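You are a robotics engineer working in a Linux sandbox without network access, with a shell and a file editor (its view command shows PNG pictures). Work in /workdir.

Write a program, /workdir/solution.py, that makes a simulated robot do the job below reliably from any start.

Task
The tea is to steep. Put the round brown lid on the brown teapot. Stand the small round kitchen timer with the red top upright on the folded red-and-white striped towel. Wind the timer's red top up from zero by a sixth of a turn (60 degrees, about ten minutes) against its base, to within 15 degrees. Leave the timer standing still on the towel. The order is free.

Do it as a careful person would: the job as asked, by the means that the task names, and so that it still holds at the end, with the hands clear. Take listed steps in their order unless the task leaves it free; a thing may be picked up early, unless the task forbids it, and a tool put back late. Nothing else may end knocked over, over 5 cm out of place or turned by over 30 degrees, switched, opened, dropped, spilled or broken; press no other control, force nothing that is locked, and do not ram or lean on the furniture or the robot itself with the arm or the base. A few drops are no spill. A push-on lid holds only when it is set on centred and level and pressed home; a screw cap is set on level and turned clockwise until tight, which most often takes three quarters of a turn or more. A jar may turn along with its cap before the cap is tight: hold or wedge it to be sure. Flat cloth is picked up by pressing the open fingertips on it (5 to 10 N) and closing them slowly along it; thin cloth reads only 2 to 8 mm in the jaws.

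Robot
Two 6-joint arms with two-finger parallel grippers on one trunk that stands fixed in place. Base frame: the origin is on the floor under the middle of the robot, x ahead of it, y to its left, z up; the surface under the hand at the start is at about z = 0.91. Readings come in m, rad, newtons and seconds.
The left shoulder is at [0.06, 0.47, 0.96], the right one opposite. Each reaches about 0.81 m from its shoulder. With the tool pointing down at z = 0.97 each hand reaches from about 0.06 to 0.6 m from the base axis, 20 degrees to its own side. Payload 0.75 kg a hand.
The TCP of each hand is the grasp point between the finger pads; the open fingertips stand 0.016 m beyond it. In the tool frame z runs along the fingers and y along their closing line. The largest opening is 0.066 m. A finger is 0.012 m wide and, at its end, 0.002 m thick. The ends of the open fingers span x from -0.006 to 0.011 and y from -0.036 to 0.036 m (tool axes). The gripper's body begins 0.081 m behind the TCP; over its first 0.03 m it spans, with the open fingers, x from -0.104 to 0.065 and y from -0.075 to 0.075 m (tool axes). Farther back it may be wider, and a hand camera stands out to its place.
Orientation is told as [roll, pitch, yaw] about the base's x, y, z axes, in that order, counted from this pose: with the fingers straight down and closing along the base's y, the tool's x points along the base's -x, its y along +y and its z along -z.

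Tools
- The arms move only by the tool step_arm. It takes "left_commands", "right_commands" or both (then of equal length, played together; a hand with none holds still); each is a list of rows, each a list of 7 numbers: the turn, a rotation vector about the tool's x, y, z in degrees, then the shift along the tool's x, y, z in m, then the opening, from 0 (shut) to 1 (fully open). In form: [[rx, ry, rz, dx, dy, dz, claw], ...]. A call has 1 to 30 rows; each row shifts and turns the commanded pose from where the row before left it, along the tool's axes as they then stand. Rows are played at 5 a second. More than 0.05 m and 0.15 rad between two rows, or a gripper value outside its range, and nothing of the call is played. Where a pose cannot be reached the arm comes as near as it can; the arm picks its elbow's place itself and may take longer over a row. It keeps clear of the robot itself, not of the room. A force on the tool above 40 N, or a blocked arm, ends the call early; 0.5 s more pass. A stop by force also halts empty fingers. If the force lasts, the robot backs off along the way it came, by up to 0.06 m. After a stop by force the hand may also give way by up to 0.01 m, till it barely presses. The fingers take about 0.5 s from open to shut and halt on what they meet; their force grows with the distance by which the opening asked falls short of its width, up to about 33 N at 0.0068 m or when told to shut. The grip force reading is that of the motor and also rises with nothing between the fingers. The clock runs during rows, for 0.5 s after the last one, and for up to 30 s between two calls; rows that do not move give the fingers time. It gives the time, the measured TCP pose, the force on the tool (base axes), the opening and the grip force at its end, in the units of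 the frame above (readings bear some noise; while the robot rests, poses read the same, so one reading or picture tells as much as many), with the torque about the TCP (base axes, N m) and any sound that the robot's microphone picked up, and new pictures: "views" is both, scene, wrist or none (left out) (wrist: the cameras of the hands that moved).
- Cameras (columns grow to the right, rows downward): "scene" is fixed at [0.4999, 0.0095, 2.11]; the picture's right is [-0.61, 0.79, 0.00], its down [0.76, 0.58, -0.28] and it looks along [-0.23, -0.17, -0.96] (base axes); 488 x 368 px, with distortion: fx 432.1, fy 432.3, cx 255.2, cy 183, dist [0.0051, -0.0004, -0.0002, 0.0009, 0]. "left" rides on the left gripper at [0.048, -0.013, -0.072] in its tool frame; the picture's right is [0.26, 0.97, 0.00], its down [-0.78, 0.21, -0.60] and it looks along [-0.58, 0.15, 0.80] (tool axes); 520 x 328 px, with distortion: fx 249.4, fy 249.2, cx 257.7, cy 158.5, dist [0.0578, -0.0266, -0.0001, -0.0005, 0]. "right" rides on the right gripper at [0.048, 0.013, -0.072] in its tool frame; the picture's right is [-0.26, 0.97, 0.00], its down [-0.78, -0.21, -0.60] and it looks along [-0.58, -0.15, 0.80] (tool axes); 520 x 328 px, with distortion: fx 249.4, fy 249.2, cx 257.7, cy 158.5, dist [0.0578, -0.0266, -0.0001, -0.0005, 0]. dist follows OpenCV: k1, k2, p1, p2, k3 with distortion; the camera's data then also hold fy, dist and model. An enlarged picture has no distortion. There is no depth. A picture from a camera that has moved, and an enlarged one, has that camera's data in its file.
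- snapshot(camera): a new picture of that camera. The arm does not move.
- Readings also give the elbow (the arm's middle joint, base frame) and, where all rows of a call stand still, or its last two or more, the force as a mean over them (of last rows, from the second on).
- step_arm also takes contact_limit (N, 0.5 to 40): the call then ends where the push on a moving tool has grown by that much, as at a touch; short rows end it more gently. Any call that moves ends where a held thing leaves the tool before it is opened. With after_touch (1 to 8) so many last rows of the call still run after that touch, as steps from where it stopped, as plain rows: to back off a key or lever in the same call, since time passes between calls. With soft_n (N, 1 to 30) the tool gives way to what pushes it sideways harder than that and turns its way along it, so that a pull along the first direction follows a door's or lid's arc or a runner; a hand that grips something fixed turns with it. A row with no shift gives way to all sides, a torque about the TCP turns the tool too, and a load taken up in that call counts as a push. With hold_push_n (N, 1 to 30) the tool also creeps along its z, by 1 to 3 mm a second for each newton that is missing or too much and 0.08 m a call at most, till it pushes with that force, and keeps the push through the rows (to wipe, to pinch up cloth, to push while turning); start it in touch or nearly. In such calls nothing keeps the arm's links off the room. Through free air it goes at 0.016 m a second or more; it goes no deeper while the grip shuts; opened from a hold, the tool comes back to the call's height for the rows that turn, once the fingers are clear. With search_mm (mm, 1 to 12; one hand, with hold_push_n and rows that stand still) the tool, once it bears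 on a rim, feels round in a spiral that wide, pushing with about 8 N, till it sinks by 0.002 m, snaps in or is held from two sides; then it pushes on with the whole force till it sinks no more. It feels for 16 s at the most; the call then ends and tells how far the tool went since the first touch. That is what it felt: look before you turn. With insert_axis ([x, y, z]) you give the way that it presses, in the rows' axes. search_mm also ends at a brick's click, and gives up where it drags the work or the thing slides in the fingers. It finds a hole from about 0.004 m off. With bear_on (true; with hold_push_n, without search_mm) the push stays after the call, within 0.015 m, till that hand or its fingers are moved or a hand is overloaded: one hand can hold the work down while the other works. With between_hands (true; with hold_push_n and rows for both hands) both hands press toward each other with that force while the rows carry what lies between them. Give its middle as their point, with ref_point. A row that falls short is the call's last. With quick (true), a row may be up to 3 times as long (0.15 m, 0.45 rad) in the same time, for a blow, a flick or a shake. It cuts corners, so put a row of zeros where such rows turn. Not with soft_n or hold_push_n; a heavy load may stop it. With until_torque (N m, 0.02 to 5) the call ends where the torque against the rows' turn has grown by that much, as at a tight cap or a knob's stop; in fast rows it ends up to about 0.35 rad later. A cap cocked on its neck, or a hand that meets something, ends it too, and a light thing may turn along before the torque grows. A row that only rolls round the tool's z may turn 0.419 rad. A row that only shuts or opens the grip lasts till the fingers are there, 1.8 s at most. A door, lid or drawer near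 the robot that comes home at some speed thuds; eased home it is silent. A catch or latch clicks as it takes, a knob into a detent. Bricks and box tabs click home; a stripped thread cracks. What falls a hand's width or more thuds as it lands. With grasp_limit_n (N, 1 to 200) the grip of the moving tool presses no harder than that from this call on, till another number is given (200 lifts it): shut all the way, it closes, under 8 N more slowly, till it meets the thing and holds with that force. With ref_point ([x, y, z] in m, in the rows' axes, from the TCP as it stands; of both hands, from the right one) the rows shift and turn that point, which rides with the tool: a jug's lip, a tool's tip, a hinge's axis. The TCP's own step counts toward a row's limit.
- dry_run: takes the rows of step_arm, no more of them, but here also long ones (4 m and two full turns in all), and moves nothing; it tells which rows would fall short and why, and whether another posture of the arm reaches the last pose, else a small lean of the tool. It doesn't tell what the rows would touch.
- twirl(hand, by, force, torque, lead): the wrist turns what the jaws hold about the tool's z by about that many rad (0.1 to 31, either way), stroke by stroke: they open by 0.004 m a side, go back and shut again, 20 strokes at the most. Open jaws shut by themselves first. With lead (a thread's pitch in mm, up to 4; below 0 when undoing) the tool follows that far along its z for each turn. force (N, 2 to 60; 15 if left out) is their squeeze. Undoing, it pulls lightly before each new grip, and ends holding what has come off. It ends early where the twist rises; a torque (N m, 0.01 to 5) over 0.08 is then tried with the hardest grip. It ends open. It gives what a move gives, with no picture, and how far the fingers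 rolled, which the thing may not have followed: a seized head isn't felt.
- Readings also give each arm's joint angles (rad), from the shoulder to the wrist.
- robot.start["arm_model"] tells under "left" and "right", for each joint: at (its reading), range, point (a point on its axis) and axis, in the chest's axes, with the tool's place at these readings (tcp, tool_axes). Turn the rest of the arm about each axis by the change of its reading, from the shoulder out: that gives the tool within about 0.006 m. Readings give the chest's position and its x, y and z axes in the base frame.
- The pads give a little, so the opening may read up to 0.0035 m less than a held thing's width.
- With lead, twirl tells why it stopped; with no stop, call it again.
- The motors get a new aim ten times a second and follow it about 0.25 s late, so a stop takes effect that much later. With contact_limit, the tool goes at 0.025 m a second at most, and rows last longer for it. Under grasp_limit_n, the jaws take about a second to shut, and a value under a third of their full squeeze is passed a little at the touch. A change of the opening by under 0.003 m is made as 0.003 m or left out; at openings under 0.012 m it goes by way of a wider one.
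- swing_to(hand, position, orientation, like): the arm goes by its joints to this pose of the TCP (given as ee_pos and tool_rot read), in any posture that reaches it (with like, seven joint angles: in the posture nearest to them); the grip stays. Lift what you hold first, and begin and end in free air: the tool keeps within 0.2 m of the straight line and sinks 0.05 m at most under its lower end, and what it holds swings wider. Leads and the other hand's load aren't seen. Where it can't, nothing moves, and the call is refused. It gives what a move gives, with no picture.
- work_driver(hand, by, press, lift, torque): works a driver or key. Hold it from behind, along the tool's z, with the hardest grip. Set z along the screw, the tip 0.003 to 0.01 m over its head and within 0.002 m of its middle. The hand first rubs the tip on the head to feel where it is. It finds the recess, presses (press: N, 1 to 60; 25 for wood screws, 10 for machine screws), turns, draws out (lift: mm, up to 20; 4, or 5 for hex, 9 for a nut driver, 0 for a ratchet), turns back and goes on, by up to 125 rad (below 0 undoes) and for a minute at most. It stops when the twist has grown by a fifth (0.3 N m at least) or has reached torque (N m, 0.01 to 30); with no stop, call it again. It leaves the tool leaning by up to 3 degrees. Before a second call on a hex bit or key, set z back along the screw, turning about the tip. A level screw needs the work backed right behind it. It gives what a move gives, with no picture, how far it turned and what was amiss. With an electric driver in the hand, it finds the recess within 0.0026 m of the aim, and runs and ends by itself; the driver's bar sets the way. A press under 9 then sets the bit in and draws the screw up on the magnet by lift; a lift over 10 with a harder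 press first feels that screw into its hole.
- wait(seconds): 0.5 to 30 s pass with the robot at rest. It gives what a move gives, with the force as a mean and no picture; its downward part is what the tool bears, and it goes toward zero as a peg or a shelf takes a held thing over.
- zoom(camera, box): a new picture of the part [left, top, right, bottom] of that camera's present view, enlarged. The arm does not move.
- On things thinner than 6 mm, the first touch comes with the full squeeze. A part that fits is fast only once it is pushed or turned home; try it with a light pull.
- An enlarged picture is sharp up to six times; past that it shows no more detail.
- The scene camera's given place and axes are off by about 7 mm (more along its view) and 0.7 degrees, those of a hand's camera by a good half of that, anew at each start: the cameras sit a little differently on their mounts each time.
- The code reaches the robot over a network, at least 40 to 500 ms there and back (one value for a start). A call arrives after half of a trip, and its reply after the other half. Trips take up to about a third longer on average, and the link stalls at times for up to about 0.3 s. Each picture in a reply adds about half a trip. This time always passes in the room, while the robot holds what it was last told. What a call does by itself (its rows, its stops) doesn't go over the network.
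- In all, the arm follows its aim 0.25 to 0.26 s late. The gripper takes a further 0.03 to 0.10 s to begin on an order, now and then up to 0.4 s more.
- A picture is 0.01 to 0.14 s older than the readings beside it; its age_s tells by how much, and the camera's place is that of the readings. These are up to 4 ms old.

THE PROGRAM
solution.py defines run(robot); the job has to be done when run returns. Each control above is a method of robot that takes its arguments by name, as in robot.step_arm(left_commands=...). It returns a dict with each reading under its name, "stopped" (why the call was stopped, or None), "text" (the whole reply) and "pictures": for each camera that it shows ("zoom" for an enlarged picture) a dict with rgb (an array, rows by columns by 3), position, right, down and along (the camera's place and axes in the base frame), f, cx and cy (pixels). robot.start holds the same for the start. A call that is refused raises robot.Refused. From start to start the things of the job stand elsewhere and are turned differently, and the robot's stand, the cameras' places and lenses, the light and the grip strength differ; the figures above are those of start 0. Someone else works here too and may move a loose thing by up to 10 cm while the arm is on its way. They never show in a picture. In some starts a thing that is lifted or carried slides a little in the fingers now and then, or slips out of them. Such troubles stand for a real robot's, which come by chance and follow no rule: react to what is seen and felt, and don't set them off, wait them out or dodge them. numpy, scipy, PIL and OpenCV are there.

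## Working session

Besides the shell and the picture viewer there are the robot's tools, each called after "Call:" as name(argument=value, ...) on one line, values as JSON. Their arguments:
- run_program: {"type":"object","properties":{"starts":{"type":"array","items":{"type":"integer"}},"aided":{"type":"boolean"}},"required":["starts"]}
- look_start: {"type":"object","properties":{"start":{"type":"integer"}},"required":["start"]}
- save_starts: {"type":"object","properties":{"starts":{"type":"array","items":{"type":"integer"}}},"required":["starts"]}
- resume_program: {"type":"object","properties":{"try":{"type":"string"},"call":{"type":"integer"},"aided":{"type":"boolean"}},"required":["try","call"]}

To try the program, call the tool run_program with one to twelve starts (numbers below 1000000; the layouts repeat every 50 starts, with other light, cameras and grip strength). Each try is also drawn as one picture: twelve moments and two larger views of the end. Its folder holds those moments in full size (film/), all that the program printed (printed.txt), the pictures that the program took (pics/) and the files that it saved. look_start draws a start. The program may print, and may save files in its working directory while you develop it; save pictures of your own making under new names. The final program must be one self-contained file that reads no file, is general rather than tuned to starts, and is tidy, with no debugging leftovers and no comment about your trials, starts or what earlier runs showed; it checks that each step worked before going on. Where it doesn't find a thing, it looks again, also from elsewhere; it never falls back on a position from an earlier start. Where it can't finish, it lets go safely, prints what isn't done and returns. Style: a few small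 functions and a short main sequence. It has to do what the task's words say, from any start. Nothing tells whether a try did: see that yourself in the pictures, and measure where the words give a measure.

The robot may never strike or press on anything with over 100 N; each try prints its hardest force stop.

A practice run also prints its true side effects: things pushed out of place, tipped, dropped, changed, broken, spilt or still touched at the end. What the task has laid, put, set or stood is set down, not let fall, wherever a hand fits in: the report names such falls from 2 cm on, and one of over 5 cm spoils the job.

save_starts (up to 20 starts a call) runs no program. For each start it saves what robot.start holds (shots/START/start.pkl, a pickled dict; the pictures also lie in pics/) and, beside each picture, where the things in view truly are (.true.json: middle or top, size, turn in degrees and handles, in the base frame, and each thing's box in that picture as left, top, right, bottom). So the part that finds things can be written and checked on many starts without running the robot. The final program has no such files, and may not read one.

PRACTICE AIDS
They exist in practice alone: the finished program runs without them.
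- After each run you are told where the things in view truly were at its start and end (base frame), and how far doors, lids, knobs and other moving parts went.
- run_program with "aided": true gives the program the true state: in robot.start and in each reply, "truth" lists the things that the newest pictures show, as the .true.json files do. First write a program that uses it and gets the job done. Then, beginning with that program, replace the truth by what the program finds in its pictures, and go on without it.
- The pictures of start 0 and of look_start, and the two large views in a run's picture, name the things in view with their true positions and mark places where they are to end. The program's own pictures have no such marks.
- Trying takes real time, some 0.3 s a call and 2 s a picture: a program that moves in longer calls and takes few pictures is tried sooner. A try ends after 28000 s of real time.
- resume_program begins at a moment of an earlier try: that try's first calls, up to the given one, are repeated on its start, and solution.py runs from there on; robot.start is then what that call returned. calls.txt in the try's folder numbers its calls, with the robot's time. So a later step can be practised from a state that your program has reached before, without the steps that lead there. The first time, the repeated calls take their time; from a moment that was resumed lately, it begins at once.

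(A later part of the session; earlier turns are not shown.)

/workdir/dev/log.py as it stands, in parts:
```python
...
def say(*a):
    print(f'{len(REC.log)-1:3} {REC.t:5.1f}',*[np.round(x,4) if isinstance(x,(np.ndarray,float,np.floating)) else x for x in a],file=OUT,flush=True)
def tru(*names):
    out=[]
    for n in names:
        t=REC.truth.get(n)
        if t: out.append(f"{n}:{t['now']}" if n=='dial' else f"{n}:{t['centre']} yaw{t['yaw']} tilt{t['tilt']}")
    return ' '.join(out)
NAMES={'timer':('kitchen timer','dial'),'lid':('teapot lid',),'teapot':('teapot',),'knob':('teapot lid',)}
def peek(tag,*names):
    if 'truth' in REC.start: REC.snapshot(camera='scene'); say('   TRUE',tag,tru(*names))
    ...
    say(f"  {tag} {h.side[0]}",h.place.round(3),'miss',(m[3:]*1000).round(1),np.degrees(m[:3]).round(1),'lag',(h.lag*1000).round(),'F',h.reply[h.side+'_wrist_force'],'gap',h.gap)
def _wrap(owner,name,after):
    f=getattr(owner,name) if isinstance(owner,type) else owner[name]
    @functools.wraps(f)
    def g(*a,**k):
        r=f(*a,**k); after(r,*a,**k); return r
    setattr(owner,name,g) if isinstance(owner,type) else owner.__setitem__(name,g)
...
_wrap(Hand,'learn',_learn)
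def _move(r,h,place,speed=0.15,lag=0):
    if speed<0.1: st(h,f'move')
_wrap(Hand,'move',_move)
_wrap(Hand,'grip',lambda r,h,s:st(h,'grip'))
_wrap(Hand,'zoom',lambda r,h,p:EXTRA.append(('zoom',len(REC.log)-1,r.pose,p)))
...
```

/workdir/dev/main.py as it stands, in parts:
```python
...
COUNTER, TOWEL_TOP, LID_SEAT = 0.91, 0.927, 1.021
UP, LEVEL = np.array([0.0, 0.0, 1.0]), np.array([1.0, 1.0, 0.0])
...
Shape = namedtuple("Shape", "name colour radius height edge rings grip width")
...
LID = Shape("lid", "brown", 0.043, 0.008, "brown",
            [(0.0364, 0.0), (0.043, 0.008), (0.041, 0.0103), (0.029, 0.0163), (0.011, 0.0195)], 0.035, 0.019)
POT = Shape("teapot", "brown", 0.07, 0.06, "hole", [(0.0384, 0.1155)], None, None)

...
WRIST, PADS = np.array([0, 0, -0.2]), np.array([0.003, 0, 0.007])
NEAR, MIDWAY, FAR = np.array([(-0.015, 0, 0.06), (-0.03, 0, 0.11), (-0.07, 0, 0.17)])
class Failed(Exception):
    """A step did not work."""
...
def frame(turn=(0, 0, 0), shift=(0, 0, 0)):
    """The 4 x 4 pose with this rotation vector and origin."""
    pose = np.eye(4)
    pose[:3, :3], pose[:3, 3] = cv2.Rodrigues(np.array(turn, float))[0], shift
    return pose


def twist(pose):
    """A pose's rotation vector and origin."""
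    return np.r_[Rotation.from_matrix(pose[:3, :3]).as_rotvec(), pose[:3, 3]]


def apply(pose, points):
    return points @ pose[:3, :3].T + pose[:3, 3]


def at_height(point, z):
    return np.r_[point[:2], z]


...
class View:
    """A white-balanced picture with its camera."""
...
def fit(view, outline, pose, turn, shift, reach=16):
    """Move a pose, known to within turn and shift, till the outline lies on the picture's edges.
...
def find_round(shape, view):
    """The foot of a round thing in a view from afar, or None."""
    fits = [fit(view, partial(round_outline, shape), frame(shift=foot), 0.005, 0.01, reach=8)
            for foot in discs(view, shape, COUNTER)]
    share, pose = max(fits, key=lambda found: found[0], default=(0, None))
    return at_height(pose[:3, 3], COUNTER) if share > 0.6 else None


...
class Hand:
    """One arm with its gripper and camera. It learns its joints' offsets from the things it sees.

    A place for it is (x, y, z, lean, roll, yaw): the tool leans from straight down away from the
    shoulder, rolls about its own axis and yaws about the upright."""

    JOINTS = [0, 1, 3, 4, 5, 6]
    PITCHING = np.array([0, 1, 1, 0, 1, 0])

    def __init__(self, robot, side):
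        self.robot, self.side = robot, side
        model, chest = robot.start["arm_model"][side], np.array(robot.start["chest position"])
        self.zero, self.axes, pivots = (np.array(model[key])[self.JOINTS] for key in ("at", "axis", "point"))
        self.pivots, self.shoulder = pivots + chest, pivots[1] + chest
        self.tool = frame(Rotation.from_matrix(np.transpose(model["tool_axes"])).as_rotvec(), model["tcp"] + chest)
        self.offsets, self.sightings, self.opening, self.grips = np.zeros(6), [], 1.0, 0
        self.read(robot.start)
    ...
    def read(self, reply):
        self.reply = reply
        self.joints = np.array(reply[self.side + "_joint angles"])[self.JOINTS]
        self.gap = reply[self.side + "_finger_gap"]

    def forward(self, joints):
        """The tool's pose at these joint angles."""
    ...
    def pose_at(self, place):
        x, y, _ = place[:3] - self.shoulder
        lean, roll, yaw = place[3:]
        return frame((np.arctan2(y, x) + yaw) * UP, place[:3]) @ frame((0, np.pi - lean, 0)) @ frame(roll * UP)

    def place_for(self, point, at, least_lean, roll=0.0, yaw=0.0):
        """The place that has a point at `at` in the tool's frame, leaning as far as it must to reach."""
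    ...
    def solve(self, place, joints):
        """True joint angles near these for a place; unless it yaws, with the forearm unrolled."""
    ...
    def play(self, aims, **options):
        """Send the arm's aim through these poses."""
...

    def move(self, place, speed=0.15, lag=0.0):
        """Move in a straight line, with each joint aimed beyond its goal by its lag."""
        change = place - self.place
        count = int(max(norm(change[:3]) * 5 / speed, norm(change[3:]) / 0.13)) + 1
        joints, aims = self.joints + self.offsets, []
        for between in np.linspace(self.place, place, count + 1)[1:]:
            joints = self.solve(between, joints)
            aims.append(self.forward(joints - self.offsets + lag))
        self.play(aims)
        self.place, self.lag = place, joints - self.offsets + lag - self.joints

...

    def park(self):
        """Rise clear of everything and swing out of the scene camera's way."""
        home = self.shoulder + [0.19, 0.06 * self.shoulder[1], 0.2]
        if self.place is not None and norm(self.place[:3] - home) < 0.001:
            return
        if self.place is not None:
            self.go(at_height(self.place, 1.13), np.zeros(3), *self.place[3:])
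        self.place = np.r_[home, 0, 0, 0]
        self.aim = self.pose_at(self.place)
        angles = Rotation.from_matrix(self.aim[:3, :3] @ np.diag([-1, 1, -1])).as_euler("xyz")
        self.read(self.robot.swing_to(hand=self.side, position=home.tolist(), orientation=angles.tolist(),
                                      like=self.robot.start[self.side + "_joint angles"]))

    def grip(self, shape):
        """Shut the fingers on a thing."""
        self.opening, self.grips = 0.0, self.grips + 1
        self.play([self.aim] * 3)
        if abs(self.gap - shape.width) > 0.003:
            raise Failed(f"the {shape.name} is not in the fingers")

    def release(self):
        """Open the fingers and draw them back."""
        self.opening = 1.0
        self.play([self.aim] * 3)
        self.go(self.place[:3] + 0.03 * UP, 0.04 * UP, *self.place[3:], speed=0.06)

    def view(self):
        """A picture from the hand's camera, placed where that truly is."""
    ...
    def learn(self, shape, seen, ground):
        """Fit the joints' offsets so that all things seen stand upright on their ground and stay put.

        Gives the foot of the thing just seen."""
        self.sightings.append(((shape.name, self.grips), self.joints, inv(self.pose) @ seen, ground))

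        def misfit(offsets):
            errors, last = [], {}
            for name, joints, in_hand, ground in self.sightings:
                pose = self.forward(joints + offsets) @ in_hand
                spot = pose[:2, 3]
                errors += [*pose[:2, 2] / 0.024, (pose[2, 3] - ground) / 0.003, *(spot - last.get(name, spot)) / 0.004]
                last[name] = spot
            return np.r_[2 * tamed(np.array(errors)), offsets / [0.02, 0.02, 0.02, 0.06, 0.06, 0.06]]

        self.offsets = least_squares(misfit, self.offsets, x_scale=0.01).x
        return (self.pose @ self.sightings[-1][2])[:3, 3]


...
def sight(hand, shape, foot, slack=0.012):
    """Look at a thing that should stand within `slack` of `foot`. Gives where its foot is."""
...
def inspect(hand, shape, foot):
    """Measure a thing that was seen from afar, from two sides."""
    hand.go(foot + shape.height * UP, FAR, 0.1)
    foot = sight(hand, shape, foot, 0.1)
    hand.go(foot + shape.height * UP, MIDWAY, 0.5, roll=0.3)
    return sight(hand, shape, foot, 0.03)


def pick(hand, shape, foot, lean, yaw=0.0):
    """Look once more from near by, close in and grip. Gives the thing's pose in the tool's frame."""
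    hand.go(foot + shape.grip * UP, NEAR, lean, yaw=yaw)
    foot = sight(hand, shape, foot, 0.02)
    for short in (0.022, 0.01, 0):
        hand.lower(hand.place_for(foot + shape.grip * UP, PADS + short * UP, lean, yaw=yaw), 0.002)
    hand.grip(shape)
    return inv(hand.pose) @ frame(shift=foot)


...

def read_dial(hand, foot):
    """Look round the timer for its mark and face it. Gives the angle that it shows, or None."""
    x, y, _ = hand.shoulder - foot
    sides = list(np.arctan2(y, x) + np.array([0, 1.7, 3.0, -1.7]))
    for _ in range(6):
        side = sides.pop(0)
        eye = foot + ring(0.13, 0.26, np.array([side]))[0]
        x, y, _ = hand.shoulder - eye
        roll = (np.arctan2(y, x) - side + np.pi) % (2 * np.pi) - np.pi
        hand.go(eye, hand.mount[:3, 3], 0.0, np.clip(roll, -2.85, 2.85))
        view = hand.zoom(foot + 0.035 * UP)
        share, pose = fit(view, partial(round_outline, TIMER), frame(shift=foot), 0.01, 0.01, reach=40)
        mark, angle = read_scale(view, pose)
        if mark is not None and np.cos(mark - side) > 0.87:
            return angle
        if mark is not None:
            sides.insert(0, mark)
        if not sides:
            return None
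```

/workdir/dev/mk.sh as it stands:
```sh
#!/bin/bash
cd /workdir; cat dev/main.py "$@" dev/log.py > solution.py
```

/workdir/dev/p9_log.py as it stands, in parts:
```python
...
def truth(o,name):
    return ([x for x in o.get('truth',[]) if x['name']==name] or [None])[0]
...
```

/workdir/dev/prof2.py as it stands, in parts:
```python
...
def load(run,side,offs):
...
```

```bash
cd /workdir; cat > dev/t_fk.py <<'E'
import pickle,sys,numpy as np
sys.path.insert(0,'dev')
from main import *
class R: pass
for run in ('011_start22','011_start5','010_start5'):
    log,_=pickle.load(open(f'runs/{run}/log.pkl','rb'))
    rb=R(); rb.start=log[0][2]
    for side in ('left','right'):
        h=Hand(rb,side); out=[]
        for i,(n,k,r) in enumerate(log):
            if side+'_commands' in k or k.get('hand')==side:
                h.read(r); p=h.forward(h.joints)
                Rr=Rotation.from_euler('xyz',r[side+'_tool_rot']).as_matrix()@np.diag([-1,1,-1])
                out.append((i,round(norm(apply(p,WRIST)-h.shoulder),3),((p[:3,3]-r[side+'_ee_pos'])*1000).round(1),(Rotation.from_matrix(p[:3,:3]@Rr.T).as_rotvec()*1000).round()))
        print(run,side)
        for o in out[::max(1,len(out)//8)]: print('  ',*o)
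print(rb.start['arm_model']['right'])
E
python dev/t_fk.py; cat dev/fric.py | head -40
```

```text
011_start22 left
   1 0.445 [-0.1  0.2 -0.1] [ 0. -0.  2.]
   20 0.421 [-0.   0.5  0.3] [-0. -0.  1.]
   24 0.515 [-0.1  0.3 -0.2] [0. 2. 0.]
   29 0.509 [-0.1 -0.2  0.1] [-0. -1.  1.]
   36 0.534 [-0.1  0.4 -0.4] [ 0.  2. -1.]
   41 0.46 [ 0.1  0.5 -0.6] [1. 1. 2.]
   45 0.463 [ 0.2  0.  -0.1] [-1.  0.  0.]
   49 0.484 [0.3 0.4 0.2] [-2. -1.  3.]
   53 0.582 [-0.4  0.2 -0.4] [ 1.  2. -0.]
   57 0.585 [-0.2  0.3 -0.4] [ 1.  2. -1.]
011_start22 right
   2 0.444 [ 0.1 -0.  -0.5] [ 0.  2. -1.]
   4 0.489 [ 0.3 -0.1  0. ] [ 0. -3. -1.]
   5 0.489 [-0.1 -0.2 -0.3] [-1. -2. -1.]
   6 0.372 [ 0.1 -0.2 -0. ] [ 1. -2. -1.]
   7 0.371 [ 0.1 -0.1  0.2] [-0. -1. -0.]
   8 0.586 [ 0.6 -0.3 -0.3] [-1. -1. -1.]
   9 0.587 [ 0.7 -0.2 -0.2] [-1. -1. -2.]
   10 0.557 [-0.3  0.5 -0.6] [-1.  0.  1.]
   11 0.556 [ 0.2 -0.2 -1.1] [-0.  1.  0.]
   12 0.379 [ 0.3 -0.   0.5] [ 1. -1. -0.]
   13 0.316 [-0.   0.4  0.7] [ 3. -1.  1.]
   14 0.315 [-0.3  0.2  0. ] [ 0. -0. -0.]
   15 0.422 [ 0.  -0.2 -0.2] [-1. -1. -1.]
   16 0.441 [ 0.  -0.3 -0.2] [-1. -0. -2.]
011_start5 left
   1 0.444 [-0.2  0.  -0.1] [-0.  1. -0.]
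   14 0.369 [-0.   0.   0.1] [ 0. -1.  2.]
   19 0.362 [-0.5 -0.3  0.1] [ 2. -0. -2.]
   27 0.39 [-0.4 -0.1 -0.1] [ 0.  0. -1.]
   35 0.431 [-0.5 -0.2 -0.4] [-1. -2. -0.]
   41 0.323 [-0.   0.1  0.5] [-2. -2.  2.]
   46 0.347 [-0.1  0.1 -0.1] [-2. -1.  1.]
   51 0.523 [0.1 0.1 0.5] [-1. -0.  0.]
   56 0.444 [-0.5  0.   0.3] [-0.  1.  0.]
011_start5 right
   2 0.444 [-0.2  0.1 -0.3] [-0. -1.  0.]
   4 0.407 [ 0.2 -0.4 -0.1] [-0.  1. -1.]
   5 0.406 [-0.4  0.2 -0.2] [ 0. -0.  1.]
   6 0.287 [-0.4  0.3 -0.3] [-1.  1. -0.]
   7 0.285 [-0.4  0.2  0. ] [-0. -0.  1.]
   8 0.386 [-0.2 -0.  -0.3] [-1. -0.  0.]
   9 0.441 [ 0.3 -0.2  0.1] [ 1. -0. -1.]
010_start5 left
   1 0.444 [-0.   0.   0.2] [ 0. -2. -1.]
   47 0.335 [-0.2  0.   0.2] [ 0. -0. -0.]
   65 0.32 [-0.5  0.1 -0.4] [ 0.  2. -0.]
   80 0.316 [-0.5 -0.   0.2] [-1. -1. -0.]
   95 0.4 [ 0.1  0.  -0.2] [-1.  1.  0.]
   113 0.514 [-0.4 -0.2  0.4] [-1. -1. -2.]
   128 0.323 [-0.1  0.2  0.2] [ 0. -0. -0.]
   140 0.525 [-0.6 -0.5 -0. ] [ 1. -1. -2.]
   152 0.583 [-0.5 -0.3  0.1] [ 0.  1. -1.]
010_start5 right
   2 0.444 [-0.4 -0.2  0.2] [-0. -0. -2.]
   6 0.286 [-0.3 -0.2  0.5] [ 1. -0. -1.]
   9 0.581 [ 0.1 -0.6 -0.2] [ 1. -0. -3.]
   12 0.398 [-0.1  0.5  0.2] [ 0. -1. -1.]
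   15 0.296 [-0.7 -0.  -0.7] [-2.  2. -0.]
   18 0.3 [-0.   0.2  0.7] [-1. -1.  1.]
   21 0.3 [-0.1  0.2  0.3] [ 2. -1. -2.]
   25 0.395 [-0.8  0.2 -0.1] [-1.  2. -1.]
   28 0.591 [-0.3  0.2  0.4] [-0. -1.  1.]
   31 0.59 [-0.2 -0.7 -0.5] [-1.  3. -1.]
   34 0.445 [-0.3  0.3 -0.1] [-2.  1. -1.]
{'at': [1.05069, 0.36739, 0.0, 0.73461, 0.00017, 2.05233, 1.04807], 'range': [[-3.05433, 3.05433], [-1.81514, 1.22173], [0.0, 0.0], [0.03491, 3.10669], [-3.05433, 3.05433], [-1.8326, 2.19911], [-3.05433, 3.05433]], 'point': [[0.06, -0.47, -0.0481], [0.06, -0.47, 0.0], [0.06, -0.47, 0.0], [0.1412, -0.3283, 0.2586], [0.2299, -0.1734, 0.3489], [0.2742, -0.096, 0.3941], [0.2735, -0.0972, 0.2894]], 'axis': [[0.0, 0.0, 1.0], [-0.8678, 0.497, 0.0], [0.0, 0.0, 0.0], [-0.8678, 0.497, 0.0], [0.4434, 0.7741, 0.4518], [-0.8678, 0.4969, 0.0001], [-0.0065, -0.0111, -0.9999]], 'slides': [False, False, False, False, False, False, False], 'tcp': [0.273, -0.0982, 0.1944], 'tool_axes': [[-1.0, -0.0018, 0.0057], [-0.0018, 0.9999, -0.0111], [-0.0057, -0.0111, -0.9999]]}
import sys,pickle,types; sys.path.insert(0,'dev')
from main import *
def series(run,side):
    log=pickle.load(open(run+'/log.pkl','rb')); log=log[0] if isinstance(log,tuple) else log
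    h=Hand(types.SimpleNamespace(start=log[0][2]),side); aim=None; out=[]
    for i,(n,k,o) in enumerate(log):
        if n=='swing_to' and k['hand']==side:
            aim=np.eye(4); aim[:3,:3]=Rotation.from_euler('xyz',k['orientation']).as_matrix()@np.diag([-1,1,-1]); aim[:3,3]=k['position']
        elif n=='step_arm' and side+'_commands' in k and aim is not None:
            for r in k[side+'_commands']: aim=aim@frame(np.radians(r[:3]),r[3:6])
        else: continue
        h.read(o)
        if o['stopped']: aim=h.forward(h.joints); continue
        q=least_squares(lambda q:np.r_[twist(inv(aim)@h.forward(q)),1e-3*(q-h.joints)],h.joints).x
        out.append((i,q,h.joints.copy(),h.gap))
    return out
if __name__=='__main__':
    for r,side in [a.split(':') for a in sys.argv[1:]]:
        S=series('runs/'+r,side); Q=np.array([s[1] for s in S]); A=np.array([s[2] for s in S]); d=np.diff(A,axis=0,prepend=A[:1]); E=1000*(Q-A)
        f=lambda m,j:('%5.1f±%4.1f'%(np.median(E[m,j]),1.48*np.median(np.abs(E[m,j]-np.median(E[m,j])))) if m.sum()>1 else '     -    ')
        print(r,side); print('  + ',' | '.join(f(d[:,j]>0.012,j) for j in range(6))); print('  - ',' | '.join(f(d[:,j]<-0.012,j) for j in range(6)))
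```

```bash
cd /workdir; python - <<'E'
import json,glob
for s in (0,22,5):
    t=json.load(open(glob.glob(f'shots/{s}/pics/*scene.true.json')[0]))
    t=t if isinstance(t,list) else t['things']
    for x in t:
        if x['name'] in ('teapot','teapot lid','kitchen timer','dial','folded tea towel'): print(s,x)
    print([ (x['name'],x.get('centre')) for x in t])
E
cat dev/gt.py | head -30
```

```text
0 {'name': 'teapot lid', 'centre': [0.399, -0.433, 0.93], 'size': [0.086, 0.086, 0.04], 'yaw': 143.0, 'tilt': 0, 'foot_top_z': [0.91, 0.95], 'handles': [[0.399, -0.433, 0.946]], 'box': [134, 177, 164, 206]}
0 {'name': 'teapot', 'centre': [0.62, -0.344, 0.969], 'size': [0.253, 0.14, 0.119], 'yaw': 90.0, 'tilt': 0, 'foot_top_z': [0.91, 1.029], 'handles': [[0.62, -0.223, 0.978]], 'box': [70, 236, 151, 302]}
0 {'name': 'kitchen timer', 'centre': [0.271, 0.122, 0.927], 'size': [0.062, 0.062, 0.034], 'yaw': 90.0, 'tilt': 0, 'foot_top_z': [0.91, 0.944], 'box': [322, 264, 339, 285]}
0 {'name': 'folded tea towel', 'centre': [0.41, -0.179, 0.918], 'size': [0.158, 0.164, 0.017], 'yaw': -141.0, 'tilt': 0, 'foot_top_z': [0.909, 0.927], 'box': [186, 219, 244, 277]}
0 {'name': 'dial', 'centre': [0.271, 0.122, 0.958], 'moves': 'turns', 'axis': [0.0, 0.0, -1.0], 'pivot': [0.271, 0.122, 0.949], 'now': 0.0, 'shut_open': [0.0, 355.0], 'box': [324, 260, 348, 285]}
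[('teapot lid', [0.399, -0.433, 0.93]), ('teapot', [0.62, -0.344, 0.969]), ('kitchen timer', [0.271, 0.122, 0.927]), ('folded tea towel', [0.41, -0.179, 0.918]), ('dial', [0.271, 0.122, 0.958]), ('mug', [0.4, 0.431, 0.965]), ('kitchen scale tare button', [0.529, 0.6, 0.929]), ('kitchen scale', [0.615, 0.655, 0.919])]
22 {'name': 'teapot lid', 'centre': [0.424, -0.157, 0.93], 'size': [0.086, 0.086, 0.04], 'yaw': -9.0, 'tilt': 0, 'foot_top_z': [0.91, 0.95], 'handles': [[0.424, -0.157, 0.946]], 'box': [188, 208, 226, 246]}
22 {'name': 'teapot', 'centre': [0.667, -0.056, 0.969], 'size': [0.253, 0.14, 0.119], 'yaw': -92.0, 'tilt': 0, 'foot_top_z': [0.91, 1.029], 'handles': [[0.662, -0.177, 0.978]], 'box': [285, 209, 369, 308]}
22 {'name': 'kitchen timer', 'centre': [0.455, 0.171, 0.927], 'size': [0.062, 0.062, 0.034], 'yaw': -132.0, 'tilt': 0, 'foot_top_z': [0.91, 0.944], 'box': [292, 120, 319, 137]}
22 {'name': 'folded tea towel', 'centre': [0.462, 0.006, 0.918], 'size': [0.158, 0.164, 0.017], 'yaw': 95.0, 'tilt': 0, 'foot_top_z': [0.909, 0.927], 'box': [219, 136, 312, 227]}
22 {'name': 'dial', 'centre': [0.455, 0.171, 0.958], 'moves': 'turns', 'axis': [0.0, 0.0, -1.0], 'pivot': [0.455, 0.171, 0.949], 'now': 0.0, 'shut_open': [0.0, 355.0], 'box': [294, 105, 322, 134]}
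[('teapot lid', [0.424, -0.157, 0.93]), ('teapot', [0.667, -0.056, 0.969]), ('kitchen timer', [0.455, 0.171, 0.927]), ('folded tea towel', [0.462, 0.006, 0.918]), ('dial', [0.455, 0.171, 0.958])]
5 {'name': 'teapot lid', 'centre': [0.384, -0.305, 0.93], 'size': [0.086, 0.086, 0.04], 'yaw': 80.0, 'tilt': 0, 'foot_top_z': [0.91, 0.95], 'handles': [[0.384, -0.305, 0.946]], 'box': [167, 135, 199, 162]}
5 {'name': 'teapot', 'centre': [0.62, -0.194, 0.969], 'size': [0.253, 0.14, 0.119], 'yaw': 90.0, 'tilt': 0, 'foot_top_z': [0.91, 1.029], 'handles': [[0.62, -0.073, 0.978]], 'box': [87, 174, 152, 263]}
5 {'name': 'kitchen timer', 'centre': [0.308, 0.247, 0.927], 'size': [0.062, 0.062, 0.034], 'yaw': -81.0, 'tilt': 0, 'foot_top_z': [0.91, 0.944], 'box': [321, 287, 342, 310]}
5 {'name': 'folded tea towel', 'centre': [0.363, -0.005, 0.918], 'size': [0.158, 0.164, 0.017], 'yaw': -110.0, 'tilt': 0, 'foot_top_z': [0.909, 0.927], 'box': [215, 192, 291, 265]}
5 {'name': 'dial', 'centre': [0.308, 0.247, 0.958], 'moves': 'turns', 'axis': [0.0, 0.0, -1.0], 'pivot': [0.308, 0.247, 0.949], 'now': 0.0, 'shut_open': [0.0, 355.0], 'box': [323, 279, 352, 308]}
[('teapot lid', [0.384, -0.305, 0.93]), ('teapot', [0.62, -0.194, 0.969]), ('kitchen timer', [0.308, 0.247, 0.927]), ('folded tea towel', [0.363, -0.005, 0.918]), ('dial', [0.308, 0.247, 0.958]), ('measuring jug', [0.575, 0.285, 0.982])]
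import sys; sys.path.insert(0,'dev')
from lib0 import *
from scipy.optimize import least_squares
RES=0.001; X0,Y0=0.1,-0.6; NX,NY=750,1300
gx,gy=np.meshgrid(X0+RES*np.arange(NX),Y0+RES*np.arange(NY),indexing='ij')
G=np.c_[gx.ravel(),gy.ravel(),np.full(gx.size,0.91)]
def axes(p): return np.array([p['right'],p['down'],p['along']]).T
def moved(p,x,about=None):
    q=dict(p); R=Rot.from_rotvec(x[:3]).as_matrix(); A=R@axes(p)
    c=p['position'] if about is None else about
    q['position']=c+R@(p['position']-c)+x[3:6]; q['right'],q['down'],q['along']=A.T; return q
def ortho(p):
    uv=project(p,G).astype(np.float32); c=(G-p['position'])@axes(p)
    ok=(c[:,2]>0.02)&(np.abs(c[:,0])<1.2*c[:,2])&(np.abs(c[:,1])<0.8*c[:,2])&(np.linalg.norm(c,axis=1)<(p['position'][2]-0.91)*2.6)
    uv[~ok]=-10
    im=p['rgb'].astype(np.float32); g=im.mean(2); sat=(im.max(2)-im.min(2))/(im.max(2)+1)
    m=((g>70)&(sat<np.median(sat[g>100])+0.22)).astype(np.uint8); m=cv2.erode(m,np.ones((7,7),np.uint8))
    o=cv2.remap(np.log(g+1),uv[:,0].reshape(NX,NY),uv[:,1].reshape(NX,NY),cv2.INTER_LINEAR)
    m=cv2.remap(m,uv[:,0].reshape(NX,NY),uv[:,1].reshape(NX,NY),cv2.INTER_NEAREST).astype(np.float32)
    m=cv2.erode(m,np.ones((3,3)))
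    b=lambda s: cv2.GaussianBlur(o*m,(0,0),s)/(cv2.GaussianBlur(m,(0,0),s)+1e-6)
    return (b(1.0)-b(4))*m,m
def block(things,shape=(NX,NY)):
    m=np.ones(shape,np.float32)
    for t in things:
        if 'size' in t:
            r=max(t['size'][:2])/2+0.02 if 'towel' not in t['name'] else 0.115
            m[np.hypot(gx-t['centre'][0],gy-t['centre'][1])<r]=0
    return m
def align(p,ref,refm):
```

```bash
cd /workdir; cp dev/main.py dev/old/main_v1.py; python - <<'E'
s=open('dev/main.py').read()
def rep(a,b):
    global s
    assert s.count(a)==1,(s.count(a),a); s=s.replace(a,b)
rep('''POT = Shape("teapot", "brown", 0.07, 0.06, "hole", [(0.0384, 0.1155)], None, None)''','''POT = Shape("teapot", "brown", 0.07, 0.06, "hole", [(0.0384, 0.1155)], 0.1155, None)''')
rep('''    PITCHING = np.array([0, 1, 1, 0, 1, 0])
''','''    LIFTING = np.array([0, 1, 1, 0, 0, 0])
    # How far each joint trails its aim when it turns back (or up), and when it turns forth (or down).
    LAGS = np.array([(-4, -35, -15, -3, -6, -3), (4, 2, 4, 3, 6, 3)]) / 1000
''')
a=s.index('    def move(self, place'); b=s.index('    def park(self)')
s=s[:a]+'''    def follow(self, path, lags):
        """Lead the joints through these true angles, each aimed beyond them by its lag, and note the lags."""
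        forth = np.diff([self.joints + self.offsets, *path], axis=0) >= 0
        aims = path - self.offsets + np.where(forth, lags[1], lags[0])
        self.play([self.forward(aim) for aim in aims])
        self.lags = np.where([~forth[-1], forth[-1]], aims[-1] - self.joints, lags)

    def go(self, point, at, lean, roll=0.0, yaw=0.0, speed=0.15, lags=LAGS):
        """Move in a straight line till a point lies at `at` in the tool's frame."""
        place, path = self.place_for(point, at, lean, roll, yaw), [self.joints + self.offsets]
        change = place - self.place
        count = int(max(norm(change[:3]) * 5 / speed, norm(change[3:]) / 0.13)) + 1
        for between in np.linspace(self.place, place, count + 1)[1:]:
            path.append(self.solve(between, path[-1]))
        self.follow(np.array(path[1:]), lags)
        self.place = place

    def sink(self, point, at, lean):
        """The same slowly downward. The stiff shoulder and elbow never turn back: the lean gives instead."""
        start, self.place[3] = self.joints + self.offsets, lean
        facing = inv(self.pose_at(self.place))

        def miss(change):
            pose = self.forward(start + change)
            return np.r_[(apply(pose, at) - point) * [1, 1, 0.4], 0.02 * twist(facing @ pose)[:3], 0.003 * change]

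        change = least_squares(miss, np.full(6, 0.01), bounds=(self.LIFTING - 1, 1), x_scale=0.01, gtol=1e-12).x
        count = int(norm(apply(self.pose, at) - point) / 0.008) + 1
        self.follow(np.linspace(start, start + change, count + 1)[1:], self.lags)
        self.place[:3] = self.pose[:3, 3]

    def lower(self, point, at, lean, within):
        """Sink till the point is that near to its spot in the tool's frame."""
        for _ in range(6):
            self.sink(point, at, lean)
            miss = apply(self.pose, at) - point
            if norm(miss[:2]) < within and miss[2] < 0.002:
                return
            if norm(self.aim[:3, 3] - self.forward(self.joints)[:3, 3]) > 0.025:
                break
        if norm(miss[:2]) > 2 * within or miss[2] > 0.004:
            raise Failed("something is in the hand's way")

'''+s[b:]
rep('''        self.sightings.append(((shape.name, self.grips), self.joints, inv(self.pose) @ seen, ground))
''','''        in_hand = inv(self.pose) @ seen @ frame(shift=shape.grip * UP)
        self.sightings.append(((shape.name, self.grips), self.joints, in_hand, ground + shape.grip))
''')
rep('for name, joints, in_hand, ground in self.sightings','for name, joints, in_hand, z in self.sightings')
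rep('(pose[2, 3] - ground) / 0.003','(pose[2, 3] - z) / 0.003')
rep('return (self.pose @ self.sightings[-1][2])[:3, 3]','return (self.pose @ in_hand)[:3, 3] - shape.grip * UP')
a=s.index('def pick(hand'); b=s.index('def read_dial')
s=s[:a]+'''def pick(hand, shape, foot, lean, yaw):
    """Look once more from near by, come down and grip. Gives the thing's pose in the tool's frame."""
    hand.go(foot + shape.grip * UP, NEAR, lean, yaw=yaw)
    foot = sight(hand, shape, foot, 0.02)
    hand.go(foot + (shape.grip + 0.04) * UP, PADS, lean, yaw=yaw)
    for height in (0.022, 0.01, 0):
        hand.lower(foot + (shape.grip + height) * UP, PADS, lean, 0.002)
    hand.grip(shape)
    return inv(hand.pose) @ frame(shift=foot)


def bring(hand, shape, held, goal):
    """Lift a held thing and hold it over its goal. Gives its pose in the tool's frame, as it may slide."""
    foot, lean = apply(hand.pose, held[:3, 3]), hand.place[3]
    z = max(foot[2], goal[2] + 0.045)
    hand.go(at_height(foot, z), held[:3, 3], *hand.place[3:], speed=0.08)
    share, seen = fit(hand.view(), partial(round_outline, shape), hand.pose @ held, 0.08, 0.004)
    if share > 0.25:
        held = inv(hand.pose) @ seen
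    hand.go(at_height(goal, z), held[:3, 3], lean + 0.06)
    return held


def set_down(hand, shape, held, goal):
    """Lower a held thing upright onto its goal, feel that it is borne there and let go."""
    foot, lean = held[:3, 3], np.arctan2(-held[0, 2], -held[2, 2])
    for height, within in ((0.025, 0.002), (0.013, 0.0012)):
        hand.lower(goal + height * UP, foot, lean + 1.5 * height, within)
    hand.sink(goal - 0.008 * UP, foot, lean)
    if abs(apply(hand.pose, foot)[2] - goal[2]) > 0.004:
        raise Failed(f"the {shape.name} does not sit down there")
    hand.release()


'''+s[b:]
open('dev/main.py','w').write(s)

s=open('dev/log.py').read()
a=s.index('def peek'); b=s.index('def _wrap')
s=s[:a]+'''def onpot():
    a,b=REC.truth.get('teapot lid'),REC.truth.get('teapot')
    if not a or not b: return ''
    c=np.array(b['centre']); u=(np.array(b['handles'][0])-c)*LEVEL; c=c+0.004*u/norm(u)
    d=np.array(a['centre'])-at_height(c,1.041); u=(c-[0.06,-0.47,0])*LEVEL; u/=norm(u)
    return f"lid-mouth {np.round(1000*np.r_[d@u,d@np.cross(UP,u),d[2]],1)} tilt {a['tilt']}" if norm(d[:2])<0.06 else ''
def peek(tag,*names):
    if 'truth' in REC.start: REC.snapshot(camera='scene'); say('   TRUE',tag,tru(*names),onpot() if 'teapot' in names else '')
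def st(h,tag='',point=None,at=None,lean=None):
    m=twist(inv(h.pose_at(h.place))@h.pose); d=h.pose[:3,3]-h.place[:3] if point is None else apply(h.pose,at)-point
    u=(h.place[:3]-h.shoulder)*LEVEL; u/=norm(u); m[3:]=d@u,d@np.cross(UP,u),d[2]
    q=h.joints.copy()
    for _ in range(3): q=q+np.linalg.lstsq(np.transpose([twist(inv(h.forward(q))@h.forward(q+e)) for e in 1e-4*np.eye(6)])/1e-4,twist(inv(h.forward(q))@h.aim),rcond=1e-3)[0]
    f=lambda v,n:'['+' '.join(f'{x:.{n}f}' for x in v)+']'
    say(f"  {tag} {h.side[0]}",f(h.place,3),'miss',f(m[3:]*1000,1),f(np.degrees(m[:3]),1),'lag',f((q-h.joints)*1000,0),'q',f(h.joints,2),'F',f(h.reply[h.side+'_wrist_force'],0),'gap',h.gap)
'''+s[b:]
a=s.index('def _move'); b=s.index("_wrap(Hand,'grip'")
s=s[:a]+'''_wrap(Hand,'go',lambda r,h,*a,**k:st(h,'go'))
_wrap(Hand,'sink',lambda r,h,p,at,lean:st(h,'sink',p,at))
_wrap(Hand,'view',lambda r,h:EXTRA.append(('view',len(REC.log)-1,r.pose,h.pose,h.side)))
'''+s[b:]
open('dev/log.py','w').write(s)
E
cat > dev/x6.py <<'E'

def run(robot):
    L,R=Hand(robot,'left'),Hand(robot,'right')
    L.park(); R.park()
    for attempt in range(3):
      try:
        R.park()
        v=View(robot.snapshot(camera='scene')['pictures']['scene'])
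        D,P=find_round(LID,v),find_round(POT,v); say(D,P)
        D=inspect(R,LID,D)
        R.go(P+0.119*UP,MIDWAY,0.4); P=sight(R,POT,P,0.05)
        lean=R.place_for(at_height(P,LID_SEAT+0.005+LID.grip),PADS,0.4)[3]; say('lean',lean)
        R.go(P+0.15*UP,NEAR,min(lean,0.8)); P=sight(R,POT,P,0.02)
        yaw=0.9*max(lean-0.55,0)
        R.go(at_height(D,1.09),PADS,0.4,yaw=yaw)
        held=pick(R,LID,D,lean,yaw); peek('picked','teapot lid'); R.view(); EXTRA.append(('held',len(REC.log)-1,held))
        G=P+(LID_SEAT-COUNTER)*UP; EXTRA.append(('goal',G))
        h2=bring(R,LID,held,G); say('held change',twist(inv(held)@h2),'share',_fits[-1][0]); R.view(); st(R,'hover',G,h2[:3,3]); peek('hover','teapot lid','teapot')
        foot, lean = h2[:3, 3], np.arctan2(-h2[0, 2], -h2[2, 2])
        for height, within in ((0.025, 0.002), (0.013, 0.0012)):
            R.lower(G + height * UP, foot, lean + 1.5 * height, within); peek('low','teapot')
        R.sink(G - 0.008 * UP, foot, lean); R.view(); peek('pressed','teapot')
        R.release(); peek('set','teapot lid','teapot')
        R.view(); R.go(P+0.14*UP,MIDWAY,0.5); R.view()
        R.go(P+0.14*UP,np.array([-0.01,0,0.1]),0.9); R.view()
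        break
      except Failed as e:
        say('FAILED',e)
        if R.opening==0:
            if R.gap>0.01: break
            R.release()
    R.park(); peek('end','teapot lid','teapot')
E
dev/mk.sh dev/x6.py; python -c "import ast;ast.parse(open('/workdir/solution.py').read())"
```

```text
(no output)
```

Call:
run_program(starts=[22,5,38], aided=true)

```text
start 22: the program ran to its end; ended at 60 s after 49 calls; force stops 0; side effects: none; picture: runs/012_start22/film.png
truly, at the start (base frame, m): teapot lid middle [0.424, -0.157, 0.93], turned -9.0 degrees; teapot middle [0.667, -0.056, 0.969], turned -92.0 degrees; kitchen timer middle [0.455, 0.171, 0.927], turned -132.0 degrees; folded tea towel middle [0.462, 0.006, 0.918], turned 95.0 degrees; dial middle [0.455, 0.171, 0.958], turned to 0.0 degrees (shut 0.0, open 355.0)
truly, at the end (base frame, m): teapot lid middle [0.803, 0.021, 0.932], turned -79.0 degrees; teapot middle [0.634, -0.134, 0.969], turned -93.0 degrees; kitchen timer middle [0.455, 0.171, 0.927], turned -132.0 degrees; folded tea towel middle [0.462, 0.006, 0.918], turned 95.0 degrees; dial middle [0.455, 0.171, 0.958], turned to 0.0 degrees (shut 0.0, open 355.0); mug middle [0.45, 0.631, 0.965], turned -90.0 degrees; measuring jug middle [0.625, 0.335, 0.982], turned -130.0 degrees
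truly, parts that move: dial turns from 0 (shut) to 355 (open) degrees: 0 at the start, 0 to 0 on the way, 0 at the end; wide unit top drawer slides from 0 (shut) to 420 (open) mm: 0 at the start, 0 to 0 on the way, 0 at the end; spray bottle trigger turns from 0 (shut) to 20 (open) degrees: -0 at the start, -0 to -0 on the way, -0 at the end

start 5: the program ran to its end; ended at 58 s after 44 calls; force stops 0; side effects: none; picture: runs/012_start5/film.png
truly, at the start (base frame, m): teapot lid middle [0.384, -0.305, 0.93], turned 80.0 degrees; teapot middle [0.62, -0.194, 0.969], turned 90.0 degrees; kitchen timer middle [0.308, 0.247, 0.927], turned -81.0 degrees; folded tea towel middle [0.363, -0.005, 0.918], turned -110.0 degrees; dial middle [0.308, 0.247, 0.958], turned to 0.0 degrees (shut 0.0, open 355.0); measuring jug middle [0.575, 0.285, 0.982], turned -130.0 degrees
truly, at the end (base frame, m): teapot lid middle [0.619, -0.19, 1.039], turned 79.0 degrees; teapot middle [0.62, -0.194, 0.969], turned 90.0 degrees; kitchen timer middle [0.308, 0.247, 0.927], turned -81.0 degrees; folded tea towel middle [0.363, -0.005, 0.918], turned -110.0 degrees; dial middle [0.308, 0.247, 0.958], turned to 0.0 degrees (shut 0.0, open 355.0); mug middle [0.4, 0.581, 0.965], turned -90.0 degrees; measuring jug middle [0.575, 0.285, 0.982], turned -130.0 degrees
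truly, parts that move: dial turns from 0 (shut) to 355 (open) degrees: 0 at the start, 0 to 0 on the way, 0 at the end

start 38: the program ran to its end; ended at 54 s after 44 calls; force stops 0; side effects: none; picture: runs/012_start38/film.png
truly, at the start (base frame, m): teapot lid middle [0.428, -0.214, 0.93], turned -140.0 degrees; teapot middle [0.67, -0.144, 0.969], turned 90.0 degrees; kitchen timer middle [0.324, 0.347, 0.927], turned 74.0 degrees; folded tea towel middle [0.437, 0.019, 0.918], turned -146.0 degrees; dial middle [0.324, 0.347, 0.958], turned to 0.0 degrees (shut 0.0, open 355.0); measuring jug middle [0.625, 0.335, 0.982], turned -130.0 degrees
truly, at the end (base frame, m): teapot lid middle [0.668, -0.142, 1.039], turned -162.0 degrees; teapot middle [0.67, -0.144, 0.969], turned 90.0 degrees; kitchen timer middle [0.324, 0.347, 0.927], turned 74.0 degrees; folded tea towel middle [0.437, 0.019, 0.918], turned -146.0 degrees; dial middle [0.324, 0.347, 0.958], turned to 0.0 degrees (shut 0.0, open 355.0); mug middle [0.45, 0.631, 0.965], turned -90.0 degrees; measuring jug middle [0.625, 0.335, 0.982], turned -130.0 degrees
truly, parts that move: dial turns from 0 (shut) to 355 (open) degrees: 0 at the start, 0 to 0 on the way, 0 at the end; wide unit top drawer slides from 0 (shut) to 420 (open) mm: 0 at the start, 0 to 0 on the way, 0 at the end
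```

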